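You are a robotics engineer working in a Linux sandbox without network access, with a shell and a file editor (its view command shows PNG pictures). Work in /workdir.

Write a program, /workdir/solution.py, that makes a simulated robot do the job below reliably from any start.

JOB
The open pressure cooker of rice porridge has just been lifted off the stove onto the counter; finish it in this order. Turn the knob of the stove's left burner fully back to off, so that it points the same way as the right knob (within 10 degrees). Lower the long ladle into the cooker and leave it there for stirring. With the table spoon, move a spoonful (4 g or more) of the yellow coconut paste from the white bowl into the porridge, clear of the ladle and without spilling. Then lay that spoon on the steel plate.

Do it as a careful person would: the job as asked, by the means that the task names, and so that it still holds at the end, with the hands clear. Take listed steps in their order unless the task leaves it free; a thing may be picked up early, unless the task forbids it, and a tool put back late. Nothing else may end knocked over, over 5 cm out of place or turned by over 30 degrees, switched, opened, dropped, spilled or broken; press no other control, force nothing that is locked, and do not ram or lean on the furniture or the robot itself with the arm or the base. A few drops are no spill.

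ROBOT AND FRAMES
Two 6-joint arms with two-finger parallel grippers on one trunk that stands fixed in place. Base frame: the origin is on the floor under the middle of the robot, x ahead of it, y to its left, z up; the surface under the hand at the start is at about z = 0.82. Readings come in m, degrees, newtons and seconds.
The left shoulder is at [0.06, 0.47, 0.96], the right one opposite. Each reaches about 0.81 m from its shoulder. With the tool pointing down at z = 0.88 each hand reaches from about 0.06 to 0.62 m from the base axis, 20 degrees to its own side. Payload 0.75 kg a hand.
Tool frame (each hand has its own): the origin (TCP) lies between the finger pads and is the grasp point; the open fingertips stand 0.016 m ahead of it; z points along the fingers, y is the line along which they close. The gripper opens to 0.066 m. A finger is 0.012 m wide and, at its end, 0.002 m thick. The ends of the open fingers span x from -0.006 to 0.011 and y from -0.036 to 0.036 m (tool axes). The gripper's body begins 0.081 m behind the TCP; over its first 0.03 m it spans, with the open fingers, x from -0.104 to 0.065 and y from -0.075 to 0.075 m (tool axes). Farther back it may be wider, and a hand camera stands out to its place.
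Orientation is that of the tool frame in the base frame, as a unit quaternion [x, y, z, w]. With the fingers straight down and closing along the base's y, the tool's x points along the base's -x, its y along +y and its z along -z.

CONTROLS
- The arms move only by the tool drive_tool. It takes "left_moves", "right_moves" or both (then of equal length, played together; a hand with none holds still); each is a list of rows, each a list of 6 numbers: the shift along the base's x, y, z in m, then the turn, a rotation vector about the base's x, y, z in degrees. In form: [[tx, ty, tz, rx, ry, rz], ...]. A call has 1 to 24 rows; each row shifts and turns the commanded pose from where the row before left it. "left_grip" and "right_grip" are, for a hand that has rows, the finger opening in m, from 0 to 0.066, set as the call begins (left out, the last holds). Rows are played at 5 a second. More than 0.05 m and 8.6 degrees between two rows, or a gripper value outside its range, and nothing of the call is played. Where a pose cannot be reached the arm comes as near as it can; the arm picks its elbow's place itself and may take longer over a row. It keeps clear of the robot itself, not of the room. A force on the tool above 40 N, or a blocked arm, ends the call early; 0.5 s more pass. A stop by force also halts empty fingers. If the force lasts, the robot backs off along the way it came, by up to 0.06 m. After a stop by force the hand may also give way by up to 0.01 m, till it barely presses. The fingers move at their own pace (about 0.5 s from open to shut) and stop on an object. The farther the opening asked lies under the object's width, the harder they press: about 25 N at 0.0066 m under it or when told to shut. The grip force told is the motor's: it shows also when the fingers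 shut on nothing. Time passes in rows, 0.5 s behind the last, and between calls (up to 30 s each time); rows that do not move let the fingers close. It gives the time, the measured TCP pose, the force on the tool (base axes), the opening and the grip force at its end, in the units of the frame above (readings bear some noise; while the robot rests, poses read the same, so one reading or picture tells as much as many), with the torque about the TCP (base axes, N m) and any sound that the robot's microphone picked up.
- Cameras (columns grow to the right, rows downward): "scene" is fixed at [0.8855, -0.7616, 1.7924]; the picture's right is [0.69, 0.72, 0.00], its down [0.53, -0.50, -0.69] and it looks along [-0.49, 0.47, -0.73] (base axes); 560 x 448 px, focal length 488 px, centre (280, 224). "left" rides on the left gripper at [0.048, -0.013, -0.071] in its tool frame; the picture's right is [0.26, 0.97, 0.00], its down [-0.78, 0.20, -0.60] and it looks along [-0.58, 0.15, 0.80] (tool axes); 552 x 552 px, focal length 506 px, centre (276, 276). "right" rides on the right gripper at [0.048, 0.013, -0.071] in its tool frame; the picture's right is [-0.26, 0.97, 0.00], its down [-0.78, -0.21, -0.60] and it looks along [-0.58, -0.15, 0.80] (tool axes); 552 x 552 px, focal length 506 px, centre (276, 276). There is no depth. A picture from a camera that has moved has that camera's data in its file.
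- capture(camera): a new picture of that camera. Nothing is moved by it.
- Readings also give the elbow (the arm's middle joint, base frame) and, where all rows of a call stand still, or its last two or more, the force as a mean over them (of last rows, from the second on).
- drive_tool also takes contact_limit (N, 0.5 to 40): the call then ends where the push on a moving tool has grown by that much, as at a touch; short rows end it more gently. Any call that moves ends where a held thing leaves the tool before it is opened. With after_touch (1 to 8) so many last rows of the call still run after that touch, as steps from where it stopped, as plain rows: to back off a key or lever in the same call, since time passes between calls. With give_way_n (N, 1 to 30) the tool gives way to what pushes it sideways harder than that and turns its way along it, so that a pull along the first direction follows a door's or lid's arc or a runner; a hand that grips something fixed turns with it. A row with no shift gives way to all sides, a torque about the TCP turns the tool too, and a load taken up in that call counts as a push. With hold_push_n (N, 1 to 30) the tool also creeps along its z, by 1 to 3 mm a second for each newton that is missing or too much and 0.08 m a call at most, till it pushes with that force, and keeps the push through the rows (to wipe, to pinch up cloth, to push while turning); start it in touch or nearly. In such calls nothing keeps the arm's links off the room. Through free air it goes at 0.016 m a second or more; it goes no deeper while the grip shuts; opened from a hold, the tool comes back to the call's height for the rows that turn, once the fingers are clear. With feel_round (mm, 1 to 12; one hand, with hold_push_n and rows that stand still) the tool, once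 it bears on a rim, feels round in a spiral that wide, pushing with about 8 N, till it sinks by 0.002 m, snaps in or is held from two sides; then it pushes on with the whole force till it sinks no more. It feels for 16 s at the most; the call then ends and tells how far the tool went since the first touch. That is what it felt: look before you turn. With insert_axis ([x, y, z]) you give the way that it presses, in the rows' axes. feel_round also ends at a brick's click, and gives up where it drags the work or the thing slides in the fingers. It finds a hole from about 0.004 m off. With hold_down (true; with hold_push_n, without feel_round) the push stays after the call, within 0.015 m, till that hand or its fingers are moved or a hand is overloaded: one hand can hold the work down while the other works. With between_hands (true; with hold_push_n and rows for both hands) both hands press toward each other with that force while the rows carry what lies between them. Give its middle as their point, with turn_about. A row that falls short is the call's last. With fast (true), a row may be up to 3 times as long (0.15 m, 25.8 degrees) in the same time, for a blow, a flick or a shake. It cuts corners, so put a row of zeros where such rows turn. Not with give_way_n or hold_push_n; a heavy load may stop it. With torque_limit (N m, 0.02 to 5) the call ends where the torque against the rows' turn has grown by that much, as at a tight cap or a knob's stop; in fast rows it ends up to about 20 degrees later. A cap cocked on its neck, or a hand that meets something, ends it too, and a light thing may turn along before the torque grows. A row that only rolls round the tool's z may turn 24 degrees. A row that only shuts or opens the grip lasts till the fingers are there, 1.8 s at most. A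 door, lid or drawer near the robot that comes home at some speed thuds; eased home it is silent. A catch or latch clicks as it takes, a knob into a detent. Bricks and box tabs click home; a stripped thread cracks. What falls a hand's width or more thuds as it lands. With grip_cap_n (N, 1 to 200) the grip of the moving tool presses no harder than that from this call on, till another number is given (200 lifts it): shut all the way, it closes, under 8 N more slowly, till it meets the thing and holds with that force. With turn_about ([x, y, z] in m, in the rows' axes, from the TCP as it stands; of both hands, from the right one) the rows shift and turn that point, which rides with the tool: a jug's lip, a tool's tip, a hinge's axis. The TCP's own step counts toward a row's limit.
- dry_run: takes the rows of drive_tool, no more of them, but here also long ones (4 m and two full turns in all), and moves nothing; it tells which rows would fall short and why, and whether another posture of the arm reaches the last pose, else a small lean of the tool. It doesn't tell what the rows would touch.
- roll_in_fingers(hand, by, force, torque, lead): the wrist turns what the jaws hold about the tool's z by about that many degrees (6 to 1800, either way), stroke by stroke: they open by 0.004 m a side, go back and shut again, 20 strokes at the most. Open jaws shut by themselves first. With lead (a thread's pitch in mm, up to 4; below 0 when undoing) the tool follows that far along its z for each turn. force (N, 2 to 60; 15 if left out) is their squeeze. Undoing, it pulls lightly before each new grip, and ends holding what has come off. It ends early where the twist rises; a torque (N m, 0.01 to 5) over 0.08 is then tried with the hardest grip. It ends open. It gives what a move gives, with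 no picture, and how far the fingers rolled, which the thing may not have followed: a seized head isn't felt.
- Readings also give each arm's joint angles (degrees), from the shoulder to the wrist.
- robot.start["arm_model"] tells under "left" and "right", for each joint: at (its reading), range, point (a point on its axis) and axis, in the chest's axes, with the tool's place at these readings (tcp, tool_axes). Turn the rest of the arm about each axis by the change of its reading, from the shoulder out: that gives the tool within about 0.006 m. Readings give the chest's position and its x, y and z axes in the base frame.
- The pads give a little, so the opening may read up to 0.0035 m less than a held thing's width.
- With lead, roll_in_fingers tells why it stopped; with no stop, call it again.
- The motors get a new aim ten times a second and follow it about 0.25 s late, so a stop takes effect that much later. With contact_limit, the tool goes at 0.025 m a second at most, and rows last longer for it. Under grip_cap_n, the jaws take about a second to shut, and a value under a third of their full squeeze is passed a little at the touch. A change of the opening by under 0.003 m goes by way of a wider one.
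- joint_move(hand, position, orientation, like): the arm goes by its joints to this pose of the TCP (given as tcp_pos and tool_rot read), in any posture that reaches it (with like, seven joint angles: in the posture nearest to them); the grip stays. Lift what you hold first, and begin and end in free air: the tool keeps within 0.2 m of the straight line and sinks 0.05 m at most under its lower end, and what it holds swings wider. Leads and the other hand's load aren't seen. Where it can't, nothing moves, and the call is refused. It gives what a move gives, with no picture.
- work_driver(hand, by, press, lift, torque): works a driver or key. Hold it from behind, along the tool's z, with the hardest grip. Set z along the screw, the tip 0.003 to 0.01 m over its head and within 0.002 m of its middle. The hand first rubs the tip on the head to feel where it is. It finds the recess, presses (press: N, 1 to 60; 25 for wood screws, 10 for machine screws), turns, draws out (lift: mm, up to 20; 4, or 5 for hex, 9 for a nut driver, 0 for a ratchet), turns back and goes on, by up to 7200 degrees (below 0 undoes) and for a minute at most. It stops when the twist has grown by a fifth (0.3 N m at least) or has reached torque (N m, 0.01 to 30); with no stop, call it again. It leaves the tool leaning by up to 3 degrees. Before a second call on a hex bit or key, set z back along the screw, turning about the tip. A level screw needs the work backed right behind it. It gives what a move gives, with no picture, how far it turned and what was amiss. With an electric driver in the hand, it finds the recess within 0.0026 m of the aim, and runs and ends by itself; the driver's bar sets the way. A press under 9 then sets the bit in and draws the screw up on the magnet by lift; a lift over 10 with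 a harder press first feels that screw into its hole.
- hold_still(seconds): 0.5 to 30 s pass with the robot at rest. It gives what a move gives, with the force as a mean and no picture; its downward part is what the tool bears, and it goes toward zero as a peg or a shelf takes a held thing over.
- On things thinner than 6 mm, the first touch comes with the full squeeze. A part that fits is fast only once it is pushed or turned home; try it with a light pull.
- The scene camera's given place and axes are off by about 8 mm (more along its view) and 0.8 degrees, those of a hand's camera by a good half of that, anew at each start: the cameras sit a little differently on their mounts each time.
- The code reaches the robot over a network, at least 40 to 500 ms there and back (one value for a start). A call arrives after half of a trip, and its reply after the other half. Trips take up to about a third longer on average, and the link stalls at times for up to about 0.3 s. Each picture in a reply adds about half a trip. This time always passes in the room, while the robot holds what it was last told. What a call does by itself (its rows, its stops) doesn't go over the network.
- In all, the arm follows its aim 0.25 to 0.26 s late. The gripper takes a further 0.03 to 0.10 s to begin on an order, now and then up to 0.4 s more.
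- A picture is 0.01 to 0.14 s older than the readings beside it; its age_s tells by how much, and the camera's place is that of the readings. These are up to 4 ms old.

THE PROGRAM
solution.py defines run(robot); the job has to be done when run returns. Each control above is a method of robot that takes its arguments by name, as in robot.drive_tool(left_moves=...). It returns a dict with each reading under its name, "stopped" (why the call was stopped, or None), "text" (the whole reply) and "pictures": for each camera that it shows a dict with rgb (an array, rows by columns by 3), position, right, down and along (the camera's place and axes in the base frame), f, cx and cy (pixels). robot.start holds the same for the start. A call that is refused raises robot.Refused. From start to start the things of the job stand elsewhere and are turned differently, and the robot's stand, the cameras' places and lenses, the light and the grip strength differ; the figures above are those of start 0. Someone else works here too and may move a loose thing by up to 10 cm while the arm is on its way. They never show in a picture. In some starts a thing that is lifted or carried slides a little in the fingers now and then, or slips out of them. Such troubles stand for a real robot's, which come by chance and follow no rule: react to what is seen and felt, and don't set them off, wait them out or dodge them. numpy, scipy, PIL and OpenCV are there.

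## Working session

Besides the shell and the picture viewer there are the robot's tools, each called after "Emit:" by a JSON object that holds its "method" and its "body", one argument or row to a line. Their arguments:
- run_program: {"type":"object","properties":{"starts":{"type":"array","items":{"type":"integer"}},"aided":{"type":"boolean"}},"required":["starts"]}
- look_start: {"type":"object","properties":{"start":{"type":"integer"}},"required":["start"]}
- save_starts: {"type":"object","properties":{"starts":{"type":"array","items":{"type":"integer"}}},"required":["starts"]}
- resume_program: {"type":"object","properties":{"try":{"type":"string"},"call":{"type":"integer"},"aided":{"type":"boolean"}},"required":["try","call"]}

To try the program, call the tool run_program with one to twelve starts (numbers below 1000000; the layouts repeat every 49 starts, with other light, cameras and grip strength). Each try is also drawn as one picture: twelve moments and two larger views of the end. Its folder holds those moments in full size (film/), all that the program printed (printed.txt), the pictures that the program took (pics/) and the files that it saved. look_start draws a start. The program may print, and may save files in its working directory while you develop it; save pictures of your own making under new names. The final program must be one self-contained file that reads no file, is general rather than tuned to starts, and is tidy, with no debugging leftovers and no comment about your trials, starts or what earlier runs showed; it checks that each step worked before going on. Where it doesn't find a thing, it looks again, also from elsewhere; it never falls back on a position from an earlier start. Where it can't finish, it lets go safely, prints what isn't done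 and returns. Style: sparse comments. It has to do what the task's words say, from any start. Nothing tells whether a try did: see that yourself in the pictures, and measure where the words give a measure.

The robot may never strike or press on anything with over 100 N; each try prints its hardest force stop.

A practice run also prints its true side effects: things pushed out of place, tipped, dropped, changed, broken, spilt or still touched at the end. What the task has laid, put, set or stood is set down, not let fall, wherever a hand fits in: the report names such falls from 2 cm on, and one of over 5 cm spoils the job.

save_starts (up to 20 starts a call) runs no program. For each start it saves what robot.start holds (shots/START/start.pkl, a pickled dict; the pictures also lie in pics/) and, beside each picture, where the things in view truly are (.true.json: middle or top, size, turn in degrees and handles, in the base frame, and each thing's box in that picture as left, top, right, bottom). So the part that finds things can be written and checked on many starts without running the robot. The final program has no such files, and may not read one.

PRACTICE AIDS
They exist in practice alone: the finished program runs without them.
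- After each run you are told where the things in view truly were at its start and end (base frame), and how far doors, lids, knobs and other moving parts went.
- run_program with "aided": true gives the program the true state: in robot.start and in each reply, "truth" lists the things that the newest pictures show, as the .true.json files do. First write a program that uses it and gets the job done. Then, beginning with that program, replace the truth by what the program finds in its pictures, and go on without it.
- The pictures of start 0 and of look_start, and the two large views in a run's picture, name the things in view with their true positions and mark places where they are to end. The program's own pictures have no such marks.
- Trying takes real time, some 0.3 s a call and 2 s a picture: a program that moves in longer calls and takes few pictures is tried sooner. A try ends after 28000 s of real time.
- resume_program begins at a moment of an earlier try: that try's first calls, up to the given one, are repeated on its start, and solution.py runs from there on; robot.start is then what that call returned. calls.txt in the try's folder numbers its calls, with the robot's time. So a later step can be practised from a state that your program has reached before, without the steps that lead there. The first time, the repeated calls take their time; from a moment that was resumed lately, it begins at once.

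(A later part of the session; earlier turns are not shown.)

```bash
cd /workdir; ls; ls src dev runs | head -120; wc -l src/*.py; cat src/1_kin.py
```

```text
__pycache__
dev
pics
runs
shots
solution.py
src
start0
dev:
a1.py
a2.py
a3.py
a4.py
a5.py
a6.py
a7.py
b1.py
b2.py
b3.py
b4.py
dbg.py
e1.py
e2.py
e3.py
e4.py
e5.py
e6.py
e7.py
e8.py
e9.py
kin.py
lay.py
load.py
m0.png
m1.png
mk.sh
mont.py
poses.pkl
t1.py
t2.py
t3.py
t4.py
t5.py
t6.py
t7.py
tab.py
vis0.py
x1.py
x2.py
xarm.py
xlib.py

runs:
003_start2
004_start2
005_start2
005_start4
005_start5
006_start5
007_start5
008_start5
009_start5
010_start5
011_start2
011_start4
011_start5
012_start5
013_start5
014_start1
014_start2
014_start3
014_start4
014_start5
015_start5
016_start0
016_start31
016_start5
017_start0
017_start31
017_start5
017_start7
018_start0
018_start17
018_start28
018_start5
018_start7
019_start0
019_start17
019_start28
019_start39
019_start5
019_start7
020_start17
020_start31
020_start39
020_start49
021_start17
021_start31
021_start49
022_start17
022_start5

src:
1_kin.py
2_see.py
3_knob.py
5_arm.py
6_job.py
  140 src/1_kin.py
  230 src/2_see.py
   95 src/3_knob.py
  280 src/5_arm.py
   81 src/6_job.py
  826 total
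"""Turn the left burner off, put the ladle in the cooker, add a spoonful of paste, lay the spoon on the plate."""
import itertools

import cv2
import numpy as np
from scipy.ndimage import map_coordinates
from scipy.spatial.transform import Rotation

COUNTER = 0.82
UP = np.array([0.0, 0.0, 1.0])
MM, DEG = 1e-3, np.pi / 180
OPEN = 0.066


class Trouble(Exception):
    """A step cannot be finished."""


# ---------------------------------------------------------------- geometry

def rx(a):
    c, s = np.cos(a), np.sin(a)
    return np.array([[1, 0, 0], [0, c, -s], [0, s, c]])


def ry(a):
    c, s = np.cos(a), np.sin(a)
    return np.array([[c, 0, s], [0, 1, 0], [-s, 0, c]])


def rz(a):
    c, s = np.cos(a), np.sin(a)
    return np.array([[c, -s, 0], [s, c, 0], [0, 0, 1]])


def turn(w):
    return Rotation.from_rotvec(w).as_matrix()


def rotvec(R):
    return Rotation.from_matrix(R).as_rotvec()


def norm(v):
    return np.linalg.norm(v, axis=-1)


class Pose:
    def __init__(self, p=(0, 0, 0), R=np.eye(3)):
        self.p, self.R = np.array(p, float), R

    def __matmul__(self, other):
        if isinstance(other, Pose):
            return Pose(self.p + self.R @ other.p, self.R @ other.R)
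        return self.p + np.asarray(other) @ self.R.T

    def __add__(self, shift):
        return Pose(self.p + shift, self.R)

    @property
    def inverse(self):
        return Pose(-self.R.T @ self.p, self.R.T)

    @property
    def heading(self):
        return np.arctan2(self.R[1, 0], self.R[0, 0]) / DEG

    def nudged(self, x):
        return Pose(self.p + x[:3], turn(x[3:]) @ self.R)

    def to(self, other):
        return np.r_[other.p - self.p, rotvec(other.R @ self.R.T)]


def lying(p, heading, dip=0.0, roll=0.0):
    """Pose of a thing whose x runs along the heading, dipped below level and rolled about itself."""
    return Pose(p, rz(heading * DEG) @ ry(dip * DEG) @ rx(roll * DEG))


def pointing(heading, dip, roll=0.0):
    """Tool axes with the fingers along the heading, dipped below level, and the camera underneath."""
    return rz(heading * DEG) @ ry((90 + dip) * DEG) @ rz(roll * DEG)


# ---------------------------------------------------------------- arm kinematics

UPPER, UPPER_SKEW, FORE, HAND = 0.3059, 11.23 * DEG, 0.30, 0.1998
LIMITS = np.array([[-170, 170], [-100, 69.5], [25, 172], [-170, 170], [6, 122], [-170, 170]]) * DEG
SHOULDER = {'left': np.array([0.06, 0.47, 0.96]), 'right': np.array([0.06, -0.47, 0.96])}
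SIGN = {'left': np.array([-1, 1, 1, -1, 1, -1]), 'right': np.ones(6)}
MOUNT = {'left': Pose([0.048, -0.0127, -0.071], turn(np.array([-31.19, -23.97, 72.45]) * DEG)),
         'right': Pose([0.048, 0.0127, -0.071], turn(np.array([-25.67, -33.40, 100.81]) * DEG))}
TIP = np.array([0.003, 0.0, 0.016])


def chain(side, q):
    """Tool pose, and a point on each joint's axis and that axis."""
    waist = rz(q[0])
    elbow = SHOULDER[side] + waist @ ry(q[1] + UPPER_SKEW)[:, 2] * UPPER
    fore = waist @ ry(q[1] + q[2]) @ rz(q[3])
    wrist = elbow + fore[:, 2] * FORE
    R = fore @ ry(q[4]) @ rz(q[5])
    points = np.array([SHOULDER[side], SHOULDER[side], elbow, wrist, wrist, wrist])
    axes = np.array([UP, waist[:, 1], waist[:, 1], fore[:, 2], fore[:, 1], R[:, 2]])
    return Pose(wrist + R[:, 2] * HAND, R), points, axes


def forward(side, q):
    return chain(side, q)[0]


def solve_joints(side, tool):
    """Joint angles for a tool pose, or None where it is out of range."""
    w = tool.p - tool.R[:, 2] * HAND - SHOULDER[side]
    c = (w @ w - UPPER ** 2 - FORE ** 2) / (2 * UPPER * FORE)
    if abs(c) > 1:
        return None
    bend = np.arccos(c)
    waist = np.arctan2(w[1], w[0])
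    shoulder = np.arccos(w[2] / norm(w)) - np.arctan2(FORE * np.sin(bend), UPPER + FORE * c) - UPPER_SKEW
    M = (rz(waist) @ ry(shoulder + bend + UPPER_SKEW)).T @ tool.R
    q = np.array([waist, shoulder, bend + UPPER_SKEW, np.arctan2(M[1, 2], M[0, 2]),
                  np.arccos(np.clip(M[2, 2], -1, 1)), np.arctan2(M[2, 1], -M[2, 0])])
    return q if (q > LIMITS[:, 0]).all() and (q < LIMITS[:, 1]).all() else None


def shoulder_load(side, q):
    tool, points, _ = chain(side, q)
    out = (np.array([points[2], points[3], tool.p]) - SHOULDER[side]) @ [np.cos(q[0]), np.sin(q[0]), 0]
    return out @ [8.3, 8.8, 4.4]


def trailing(side, q, sliding):
    """How far the soft joints stay behind their command, by gravity and by friction."""
    load = shoulder_load(side, q)
    sag = np.array([0, -0.17 * load, -0.4, 0, -0.25, 0])
    friction = np.array([0.14, 0.28 + 0.105 * abs(load), 0.52, 0.06, 0.15, 0.06])
    return (sag + friction * sliding) * DEG
```

```bash
cd /workdir; cat src/2_see.py
```

```text
# ---------------------------------------------------------------- outlines

class Shape:
    """An outline that runs anticlockwise seen from above. Polarity 1: brighter inside, -1: darker, 0: either.

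    With a wall angle (degrees from level), only that part of a rim counts whose outer wall is hidden."""

    def __init__(self, lines, spacing, polarity=0, wall=None):
        points, tangents = [], []
        for line in lines:
            line = np.asarray(line, float)
            run = np.r_[0, np.cumsum(norm(np.diff(line, axis=0)))]
            at = np.arange(spacing / 2, run[-1], spacing)
            part = np.searchsorted(run, at) - 1
            along = (line[part + 1] - line[part]) / np.diff(run)[part, None]
            points.append(line[part] + along * (at - run[part])[:, None])
            tangents.append(along)
        self.points, self.tangents, self.polarity = np.vstack(points), np.vstack(tangents), polarity
        self.outward = np.cross(self.tangents, UP)
        self.wall = None if wall is None else self.outward * np.sin(wall * DEG) - UP * np.cos(wall * DEG)


def ring(radius, start=0, end=360):
    a = np.linspace(start, end, 181) * DEG
    return np.c_[np.cos(a), np.sin(a), 0 * a] * radius


def finger_edges(gap):
    edge = np.array([[14.2, 18.6, -20], [8, 0, 16], [-2.3, -0.2, 15.4], [-20.4, 5, -35]]) * MM + [0, gap / 2, 0]
    return [edge, edge * [1, -1, 1]]


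RIM_RADIUS = {'bowl': 0.066, 'plate': 0.104, 'cooker': 0.09}
HEIGHT = {'bowl': 0.879, 'plate': 0.84, 'cooker': 0.96, 'knob': 0.873}
SHAPES = {'bowl': Shape([ring(RIM_RADIUS['bowl'])], 0.003, 1, wall=66),
          'plate': Shape([ring(RIM_RADIUS['plate'])], 0.005, 1, wall=50),
          'cooker': Shape([ring(RIM_RADIUS['cooker'])], 0.004, -1)}


# ---------------------------------------------------------------- pictures

class View:
    def __init__(self, picture, pose=None):
        self.rgb = np.asarray(picture['rgb'], np.float32)
        axes = np.array([picture['right'], picture['down'], picture['along']], float).T
        self.pose = pose or Pose(picture['position'], Rotation.from_matrix(axes).as_matrix())
        self.f, self.centre = picture['f'], np.array([picture['cx'], picture['cy']]) - 0.5
        self.grey = cv2.GaussianBlur(self.rgb.mean(2), (0, 0), 1.0)
        self.free = np.zeros(self.grey.shape, np.float32)
        self.free[3:-3, 3:-3] = 1

    def project(self, points):
        c = (np.asarray(points) - self.pose.p) @ self.pose.R
        return c[..., :2] / np.maximum(c[..., 2:], 1e-3) * self.f + self.centre

    def on_plane(self, uv, point, normal=UP):
        uv = (np.asarray(uv, float) - self.centre) / self.f
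        ray = np.concatenate([uv, np.ones(uv.shape[:-1] + (1,))], -1) @ self.pose.R.T
        return self.pose.p + ray * ((point - self.pose.p) @ normal / (ray @ normal))[..., None]

    def sample(self, image, uv):
        return map_coordinates(image, [uv[..., 1], uv[..., 0]], order=1, mode='nearest')

    def colours(self, points):
        """Colours at those of the points that are in sight."""
        uv = self.project(points)
        uv = np.rint(uv[self.sample(self.free, uv) > 0.99]).astype(int)
        return self.rgb[uv[:, 1], uv[:, 0]]

    def hide_fingers(self, tool, gap):
        covered = np.zeros(self.grey.shape, np.uint8)
        for edge in finger_edges(gap):
            a, b, c, d = self.project(tool @ edge)
            far = [b + (a - b) / norm(a - b) * 900, c + (d - c) / norm(d - c) * 900]
            cv2.fillPoly(covered, [np.int32([far[0], b, c, far[1], far[0] + far[1] - b])], 1)
        self.free *= 1 - cv2.dilate(covered, np.ones((9, 9), np.uint8))

    def trace(self, shape, pose):
        """The outline's pixels, their outward normals, and which of them are in sight."""
        points = pose @ shape.points
        uv = self.project(points)
        along = self.project(points + shape.tangents @ pose.R.T * 1e-4) - uv
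        normal = np.c_[-along[:, 1], along[:, 0]] / np.maximum(norm(along), 1e-9)[:, None]
        seen = self.sample(self.free, uv) > 0.99
        if shape.wall is not None:
            seen &= ((self.pose.p - points) * (shape.wall @ pose.R.T)).sum(1) < 0.05 * norm(self.pose.p - points)
        return uv, normal, seen

    def edges(self, uv, normal, reach, polarity):
        """Offset and relative strength of the best edge across each outline pixel."""
        steps = np.arange(-reach - 1, reach + 1.01, 0.25)
        across = uv[:, None] + normal[:, None] * steps[:, None]
        side = np.c_[-normal[:, 1], normal[:, 0]][:, None] * 1.5
        value = sum(self.sample(self.grey, across + k * side) for k in (-1, 0, 1)) / 3
        drop = (value[:, :-8] - value[:, 8:]) * (self.sample(self.free, across[:, 4:-4]) > 0.99)
        drop = drop * polarity if polarity else np.abs(drop)
        best = (drop * (1 - 0.4 * (steps[4:-4] / reach) ** 2)).argmax(1)
        rows = np.arange(len(uv))
        return steps[4:-4][best], drop[rows, best] / (value[rows, best + 4] + 30)

    def flatten(self, image, origin, cell, size):
        """The picture laid onto a plane: columns along the origin's x, rows along its y."""
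        camera = self.pose.inverse @ origin
        lens = np.array([[self.f, 0, self.centre[0]], [0, self.f, self.centre[1]], [0, 0, 1]])
        warp = lens @ np.c_[camera.R[:, :2] * cell, camera.p]
        return cv2.warpPerspective(image, warp, tuple(size), flags=cv2.INTER_LINEAR | cv2.WARP_INVERSE_MAP)


def spread(shift, tilt, spin=None):
    """Standard deviations of a pose from mm and degrees."""
    return np.r_[np.broadcast_to(shift, 3) * MM, np.array([tilt, tilt, tilt if spin is None else spin]) * DEG]


def align(view, points, targets, normals, pose, guess, doubt, noise=0.7):
    """Robust fit of a pose to pixel targets, held near a guess. Gives the pose, its information and the misses."""
    prior = np.linalg.inv(doubt) if doubt.ndim == 2 else np.diag(doubt ** -2.0)
    for softness in (3, 2, 1.2, 1):
        world = pose @ points
        c = view.pose.inverse @ world
        miss = ((targets - view.project(world)) * normals).sum(1)
        push = np.c_[normals, -(normals * c[:, :2]).sum(1) / c[:, 2]] * view.f / c[:, 2:] @ view.pose.R.T
        J = np.c_[push, np.cross(world - pose.p, push)]
        weight = min(1, 25 / max(len(points), 1)) / (noise ** 2 + (miss / softness) ** 2)
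        information = J.T @ (J * weight[:, None])
        pose = pose.nudged(np.linalg.solve(information + prior, J.T @ (weight * miss) + prior @ pose.to(guess)))
    return pose, information, miss


def fit(view, shape, guess, doubt, reaches=(12, 7, 4, 2.5), faint=0.12):
    """Pull an outline onto the picture's edges. The pose carries its information, support and visible share."""
    pose, information = guess, np.zeros((6, 6))
    for reach in reaches:
        uv, normal, seen = view.trace(shape, pose)
        offset, strength = view.edges(uv, normal, reach, shape.polarity)
        use = seen & (strength > faint)
        targets = uv + normal * offset[:, None]
        pose, information, miss = align(view, shape.points[use], targets[use], normal[use], pose, guess, doubt,
                                        max(0.7, reach / 4))
    pose.information, pose.share = information, seen.mean()
    pose.support = (np.abs(miss) < 1.5).sum() / max(seen.sum(), 1)
    return pose


def search(view, shape, height, headings=(0,), count=4, cell=0.002, least=0.3):
    """The most promising places for an outline lying level at this height."""
    grid = np.stack(np.meshgrid(np.arange(0.12, 0.63, 0.02), np.arange(-0.9, 0.9, 0.02), height), -1).reshape(-1, 3)
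    grid = grid[view.sample(view.free, view.project(grid)) > 0.5]
    if not len(grid):
        return []
    corner = grid.min(0) - [0.06, 0.06, 0]
    size = np.ceil((grid.max(0) + 0.06 - corner)[:2] / cell).astype(int)
    origin = Pose(corner - [cell / 4, cell / 4, 0])
    flat = cv2.GaussianBlur(view.flatten(np.log(view.grey + 30), origin, cell / 2, size * 2), (0, 0), 0.8)
    free = cv2.erode(view.flatten(view.free, origin, cell / 2, size * 2), np.ones((7, 7), np.uint8)) > 0.99
    gradient = (cv2.Sobel(flat, -1, 1, 0) + 1j * cv2.Sobel(flat, -1, 0, 1)) * free / 8
    field = gradient ** 2 / (np.abs(gradient) ** 2 + (25 * cell) ** 2)
    layers = [cv2.GaussianBlur(cv2.resize(np.float32(part), tuple(size), interpolation=cv2.INTER_AREA), (0, 0), 1.2)
              for part in (field.real, field.imag, free)]
    sight = grid.mean(0) - view.pose.p
    best, best_heading = np.full(size[::-1], -1.0), np.zeros(size[::-1])
    for heading in headings:
        points, outward = shape.points @ rz(heading * DEG).T, shape.outward @ rz(heading * DEG).T
        cells = np.rint((points - points[:, 2:] * sight / sight[2])[:, :2] / cell).astype(int)
        low = np.minimum(cells.min(0), 0)
        wanted = (outward[:, 0] + 1j * outward[:, 1]) ** 2
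        sums = []
        for layer, values in zip(layers, (wanted.real, wanted.imag, 1)):
            kernel = np.zeros((np.maximum(cells.max(0), 0) - low + 1)[::-1], np.float32)
            np.add.at(kernel, tuple((cells - low).T[::-1]), values / len(cells))
            sums.append(cv2.filter2D(layer, -1, kernel, anchor=tuple(-low), borderType=cv2.BORDER_CONSTANT))
        score = (sums[0] + sums[1]) / np.sqrt(np.maximum(sums[2], least))
        best_heading[score > best] = heading
        best = np.maximum(best, score)
    found = []
    for _ in range(count):
        row, column = np.unravel_index(best.argmax(), best.shape)
        found.append(lying(corner + [column * cell, row * cell, 0], best_heading[row, column]))
        cv2.circle(best, (int(column), int(row)), int(0.015 / cell), -1, -1)
    return found


def find_mount(picture, side, gap):
    """The hand camera's true place on the tool, from where it sees the fingers."""
    nominal = MOUNT[side]
    view = View(picture, nominal)
    shape = Shape([edge - nominal.p for edge in finger_edges(gap)], 0.0012)
    level = cv2.GaussianBlur(np.log(view.rgb + 20), (0, 0), 1.3)
    field = ((cv2.Sobel(level, -1, 1, 0) + 1j * cv2.Sobel(level, -1, 0, 1)) ** 2).sum(2) / 64
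    field /= np.abs(field) + 0.02 * np.sqrt(np.abs(field)) + 1e-9
    field = np.pad(cv2.GaussianBlur(np.dstack([field.real, field.imag]), (0, 0), 2.0), ((1, 1), (1, 1), (0, 0)))
    normal = view.trace(shape, Pose(nominal.p))[1] @ [1, 1j]
    wanted = np.c_[(normal ** 2).real, (normal ** 2).imag][::2]
    steps = np.arange(-16, 16.1, 1) * MM
    shifts = np.stack(np.meshgrid(steps, steps, steps[::2]), -1).reshape(-1, 3) + nominal.p
    uv = np.clip(np.rint(view.project(shape.points[::2] + shifts[:, None])).astype(int) + 1, 0, len(field) - 1)
    inside = ((uv > 0) & (uv < len(field) - 1)).all(-1).sum(1)
    score = (field[uv[..., 1], uv[..., 0]] * wanted).sum((1, 2)) / np.sqrt(inside + 1)
    found = []
    for _ in range(8):
        shift = shifts[score.argmax()]
        score[norm(shifts - shift) < 0.003] = -1
        found.append(fit(view, shape, Pose(shift), spread(3, 0.3), (8, 5, 3, 2.5), faint=0.025))
    fingers = max(found, key=lambda pose: pose.support)
    mount = Pose(nominal.p) @ fingers.inverse @ nominal
    mount.support = fingers.support
    return mount


def is_yellow(rgb):
    r, g, b = np.moveaxis(rgb, -1, 0)
    return (np.minimum(r, g) - b > 0.16 * g + 8) & (g > 0.72 * r) & (g > 70)


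def looks_like(view, name, pose):
    inside = view.colours(pose @ np.vstack([ring(RIM_RADIUS[name] * k) for k in (0.2, 0.45, 0.7)]))
    if len(inside) < 40:
        return False
    r, g, b = np.median(inside, 0)
    if name == 'bowl':
        return is_yellow(inside).mean() > 0.15
    return r > 1.12 * g and r > 1.15 * b if name == 'cooker' else g > 60 and b > 0.7 * r


def find_rim(view, name, doubt):
    found = [fit(view, SHAPES[name], guess, doubt) for guess in search(view, SHAPES[name], HEIGHT[name], cell=0.004)]
    found = [pose for pose in found
             if pose.support > 0.6 and pose.share > 0.3 and pose.p[0] < 0.66 and looks_like(view, name, pose)]
    return max(found, key=lambda pose: pose.support * np.sqrt(pose.share), default=None)
```

```bash
cd /workdir; cat src/5_arm.py
```

```text
# ---------------------------------------------------------------- clearance

def hand_points(side, gap):
    """Points on the gripper, in the tool frame, each with a radius."""
    grid = itertools.product
    rail = [(x, y, z, 0) for x, y, z in grid((-33, 30), range(-76, 77, 19), (-78, -100))]
    camera = [(65, MOUNT[side].p[1] / MM + y, z, 0) for y, z in grid((-12, 12), (-70, -93))]
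    housing = [(x, y, z, 0) for x, y, z in grid((-115, -75), (-25, 25), (-95, -135))]
    fingers = [(x, y * (gap / MM / 2 + 28), -50, 0) for x, y in grid((-30, 28), (-1, 1))]
    wrist = [(0, 0, z, 32) for z in range(-120, -201, -20)]
    return np.array(rail + camera + housing + fingers + wrist) * MM


def beyond(sideways, above):
    return np.where((sideways > 0) & (above > 0), np.hypot(sideways, above), np.maximum(sideways, above))


def room_left(points, places):
    """Distance of each point from the counter and from the things at these places."""
    xy, z = points[:, :2], points[:, 2]
    gaps = [z - COUNTER]
    for name, place in places.items():
        if name == 'knob':
            gaps += [beyond(place[0] - xy[:, 0], z - 0.905), beyond(place[0] + 0.03 - xy[:, 0], z - 0.94)]
        elif name == 'cooker':
            gaps.append(beyond(norm(xy - place[:2]) - 0.108, z - 0.962))
            along = np.clip(place[1] - xy[:, 1], -0.105, 0.225)
            width = 0.022 + 0.2 * np.abs(along)
            gaps.append(beyond(norm(xy - place[:2] + along[:, None] * [0, 1]) - width, z - 0.965))
        elif name in RIM_RADIUS:
            gaps.append(beyond(norm(xy - place[:2]) - RIM_RADIUS[name], z - HEIGHT[name]))
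    return np.min(gaps, 0)


# ---------------------------------------------------------------- one arm with its camera

LANDMARKS = list(HEIGHT)


class Arm:
    """Poses here are true ones: the readings are put right by a Kalman filter fed with sightings of landmarks."""

    def __init__(self, robot, side):
        self.robot, self.side = robot, side
        # Joint offsets, shoulder flex per N m, camera turn about the fingertips, then x and y of each landmark.
        self.state = np.zeros(10 + 2 * len(LANDMARKS))
        self.doubt = np.diag(np.r_[np.array([0.6, 0.7, 0.7, 1.6, 1.6, 3.5, 0.08, 0.35, 0.35, 0.35]) * DEG,
                                   np.ones(2 * len(LANDMARKS))] ** 2)
        self.sliding, self.trust = np.zeros(6), 0.8
        self.places, self.obstacles, self.load = {}, np.zeros((0, 4)), np.zeros((0, 4))
        self.read(robot.start)
        self.command = self.holding()
        self.mount = find_mount(robot.start['pictures'][side], side, self.gap)

    def read(self, reply):
        self.reading = np.delete(reply[self.side + '_joint angles'], 2) * DEG * SIGN[self.side]
        self.gap = reply[self.side + '_finger_gap']

    def error(self, q):
        return self.state[:6] + np.eye(6)[1] * self.state[6] * (shoulder_load(self.side, q) - 5)

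    @property
    def joints(self):
        return self.reading + self.error(self.reading)

    @property
    def tool(self):
        return forward(self.side, self.joints)

    # ---- seeing

    def aim_view(self, view):
        view.pose = self.tool @ Pose(TIP, turn(self.state[7:10])) @ Pose(-TIP) @ self.mount
        return view

    def look(self, picture=None):
        view = self.aim_view(View(picture or self.robot.capture(camera=self.side)['pictures'][self.side]))
        view.hide_fingers(self.tool, self.gap)
        return view

    def effect(self, point):
        """How the pose of a thing seen at this point follows the filter's state."""
        tool, points, axes = chain(self.side, self.joints)
        points = np.vstack([points, points[1], [tool @ TIP] * 3])
        axes = np.vstack([axes, axes[1] * (shoulder_load(self.side, self.reading) - 5), tool.R.T])
        return np.pad(np.hstack([np.cross(axes, point - points), axes]).T, ((0, 0), (0, 2 * len(LANDMARKS))))

    def sighting_doubt(self, point):
        H = self.effect(point)
        return H @ self.doubt @ H.T + np.diag(spread([25, 25, 4], 0.7) ** 2)

    def learn(self, name, pose):
        k = slice(10 + 2 * LANDMARKS.index(name), 12 + 2 * LANDMARKS.index(name))
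        H = self.effect(pose.p)
        play = H[:, :6] * np.array([0.1, 0.15, 0.15, 0.3, 0.3, 0.3]) * DEG
        noise = (np.linalg.inv(pose.information + np.diag(spread(300, 60) ** -2)) + play @ play.T
                 + np.diag(spread(1.2, 0.3) ** 2))
        H[:2, k] = -np.eye(2)
        for moved in (False, True):
            if moved or name not in self.places:
                self.state[k], self.doubt[k], self.doubt[:, k] = pose.p[:2], 0, 0
                self.doubt[k, k] = np.eye(2) * 0.1 ** 2
            miss = pose.to(Pose(np.r_[self.state[k], HEIGHT[name]]))
            weight = np.linalg.inv(H @ self.doubt @ H.T + noise)
            if miss @ weight @ miss < 22:
                gain = self.doubt @ H.T @ weight
                self.state += gain @ miss
                self.doubt -= gain @ H @ self.doubt
                break
        for i, other in enumerate(LANDMARKS):
            if other == name or other in self.places and self.doubt[10 + 2 * i, 10 + 2 * i] < 0.5:
                self.places[other] = np.r_[self.state[10 + 2 * i:12 + 2 * i], HEIGHT[other]]

    def survey(self, view, *names):
        """Find landmarks in a fresh view and learn from them; gives those found, as they lie before the hand."""
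        found = {}
        for name in names:
            doubt = self.sighting_doubt(self.places.get(name, view.pose @ [0, 0, 0.4]))
            if name == 'knob':
                pose = find_dial(view, doubt, self.places.get(name))
            else:
                pose = find_rim(view, name, doubt)
            if pose:
                found[name] = pose, view.pose.inverse @ pose
                self.learn(name, pose)
                self.aim_view(view)
        for pose, seen in found.values():
            pose.p, pose.R = view.pose @ seen.p, view.pose.R @ seen.R
        return {name: pose for name, (pose, _) in found.items()}

    # ---- planning

    def body(self, q, gap):
        tool, points, _ = chain(self.side, q)
        hand = np.vstack([hand_points(self.side, gap), self.load])
        fore = np.c_[np.linspace(points[2], points[3], 7), np.full(7, 0.035)]
        return np.vstack([np.c_[tool @ hand[:, :3], hand[:, 3]], fore])

    def clearance(self, q, gap=OPEN):
        """Least distance of the arm and its load from the room and the other arm, fingertips aside."""
        if q is None:
            return -1.0
        body = self.body(q, gap)
        apart = norm(body[:, None, :3] - self.obstacles[:, :3]) - self.obstacles[:, 3]
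        return (np.minimum(room_left(body[:, :3], self.places), apart.min(1, initial=1)) - body[:, 3]).min()

    def mind(self, other, extra=np.zeros((0, 4))):
        """Take the other arm, where it stands now, and further spheres as obstacles."""
        self.obstacles = np.vstack([other.body(other.joints, OPEN)[::2] + [0, 0, 0, 0.025], extra,
                                    np.r_[other.tool.p, 0.05]])

    def solve(self, tool):
        return solve_joints(self.side, tool)

    def with_tips_at(self, q, point):
        """The posture with the same wrist angles that has the fingertips at this point."""
        q = q.copy()
        for _ in range(10):
            tool, points, axes = chain(self.side, q)
            step = np.linalg.solve(np.cross(axes[:3], tool @ TIP - points[:3]).T, point - tool @ TIP)
            q[:3] += step / max(1, norm(step) / 0.3)
        return np.clip(q, *LIMITS.T)

    def lines(self, waypoints, step=0.04, begin=None):
        """Joint angles along straight lines through the waypoints, or None."""
        path, here = [], begin or self.tool
        for there in waypoints:
            x = here.to(there)
            count = int(max(norm(x[:3]) / step, norm(x[3:]) / min(7 * DEG, step * 6))) + 1
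            path += [self.solve(here.nudged(x * (i + 1) / count)) for i in range(count)]
            here = there
        if any(q is None for q in path) or np.abs(np.diff(path, axis=0)).max(initial=0) > 0.7:
            return None
        return path

    def sweep(self, a, b):
        """Joint angles evenly between two postures, a row apart."""
        poses = [forward(self.side, q) for q in np.linspace(a, b, 9)]
        steps = np.array([one.to(two) for one, two in zip(poses, poses[1:])])
        rows = np.maximum(norm(steps[:, :3]) / 0.046, norm(steps[:, 3:]) / (8 * DEG))
        rows = np.r_[0, np.cumsum(np.maximum(rows, np.abs(b - a).max() / (8 * 18 * DEG)) + 1e-6)]
        shares = np.interp(np.linspace(0, rows[-1], int(rows[-1]) + 2)[1:], rows, np.linspace(0, 1, 9))
        return [a + (b - a) * share for share in shares]

    def route(self, goal):
        """A path to the goal that keeps as clear as its ends do, by way of higher poses if need be."""
        ends = [self.joints, self.solve(goal)]
        if ends[1] is None:
            return None
        needed = [min(0.025, self.clearance(q) - 0.003) for q in ends]
        for rise, fall in sorted(itertools.product((0, 0.05, 0.1, 0.17, 0.25), repeat=2), key=sum):
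            vias = [self.raised(self.tool, rise), self.raised(goal, fall)]
            if any(q is None for q in vias):
                continue
            legs = [self.sweep(ends[0], vias[0]) if rise else [], self.sweep(vias[0] if rise else ends[0], vias[1]),
                    self.sweep(vias[1], ends[1]) if fall else []]
            path = legs[0] + legs[1] + legs[2]
            if all(self.clearance(q) > min(needed[0] + 0.006 * i, needed[1] + 0.006 * (len(path) - 1 - i), 0.025)
                   and forward(self.side, q).p[2] > min(self.tool.p[2], goal.p[2], 0.95) - 0.01
                   for i, q in enumerate(path)):
                return path
        return None

    def raised(self, tool, rise):
        inward = (SHOULDER[self.side] - tool.p) * [1, 1, 0]
        postures = (self.solve(tool + UP * rise + inward / norm(inward) * rise * k) for k in (0, 0.3, 0.7))
        return next((q for q in postures if q is not None), self.joints if not rise else None)

    # ---- moving

    def holding(self):
        """The command that would hold the arm where it reads."""
        return forward(self.side, self.reading + trailing(self.side, self.reading, self.sliding))

    def play(self, path, grip=None, rest=0, free=True, **options):
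        """Drive through joint angles, leading the command by what the joints trail. Gives the reason for a stop."""
        q, rows = self.reading, []
        for true in path:
            wanted = true - self.error(true)
            self.sliding = np.clip(self.sliding + (wanted - q) / (0.15 * DEG), -1, 1)
            q, before = wanted, self.command
            self.command = forward(self.side, q + trailing(self.side, q, self.sliding))
            row = before.to(self.command) / [1, 1, 1, DEG, DEG, DEG]
            parts = int(max(norm(row[:3]) / 0.0495, norm(row[3:]) / 8.5)) + 1
            rows += [(row / parts).tolist()] * parts
        rows += [[0.0] * 6] * rest
        if grip is not None:
            options[self.side + '_grip'] = grip
        for i in range(0, len(rows), 24):
            self.reply = self.robot.drive_tool(**{self.side + '_moves': rows[i:i + 24]}, **options)
            self.read(self.reply)
            stop = self.reply['stopped'] or next((key for key in self.reply if 'out of reach' in key), None)
            if stop:
                self.sliding, self.trust = np.zeros(6), 0.8
                self.command = self.holding()
                return stop
        if free and len(path):
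            self.command = self.command.nudged(self.trust * self.command.to(self.holding()))
            self.trust = max(0.3, self.trust * 0.65)
        return None

    def move(self, *waypoints, step=0.04, **options):
        path = self.lines(waypoints, step)
        if path is None:
            raise Trouble(f'the {self.side} arm cannot follow a path')
        return self.play(path, **options)

    def settle(self, goal, within=0.002):
        for _ in range(3):
            if norm(self.tool @ TIP - goal @ TIP) > within:
                self.command = self.command.nudged(0.5 * self.command.to(self.holding()))
                self.move(goal)

    def travel(self, goal, **options):
        for _ in range(3):
            path = self.route(goal)
            if path is None:
                break
            self.play(path, **options)
            if norm(self.tool.p - goal.p) < 0.025 and norm(self.tool.to(goal)[3:]) < 6 * DEG:
                return
        raise Trouble(f'the {self.side} arm finds no clear way')

    def watch(self, spot, distance, dip, heading=None):
        """Take a view of a spot from about this distance and direction."""
        toward = spot - SHOULDER[self.side]
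        heading = np.arctan2(toward[1], toward[0]) / DEG if heading is None else heading
        changes = itertools.product((0, 15, -15, 35, -35), (0, -10, 10, -20, -30), (0, 0.06, 0.12, 0.2))
        for swing, tip, back in sorted(changes, key=lambda c: abs(c[0]) / 20 + abs(c[1]) / 10 + c[2] / 0.06):
            sight = lying((0, 0, 0), heading + swing, dip + tip).R[:, 0]
            R = pointing(heading + swing, dip + tip + 36)
            R = turn(np.cross(R @ self.mount.R[:, 2], sight)) @ R
            goal = Pose(spot - sight * (distance + back) - R @ self.mount.p, R)
            q = self.solve(goal)
            if self.clearance(q) > 0.035 and q[2] > 45 * DEG and self.route(goal):
                self.travel(goal, grip=None if len(self.load) else OPEN)
                return self.look()
        raise Trouble(f'the {self.side} arm finds no place to look from')
```

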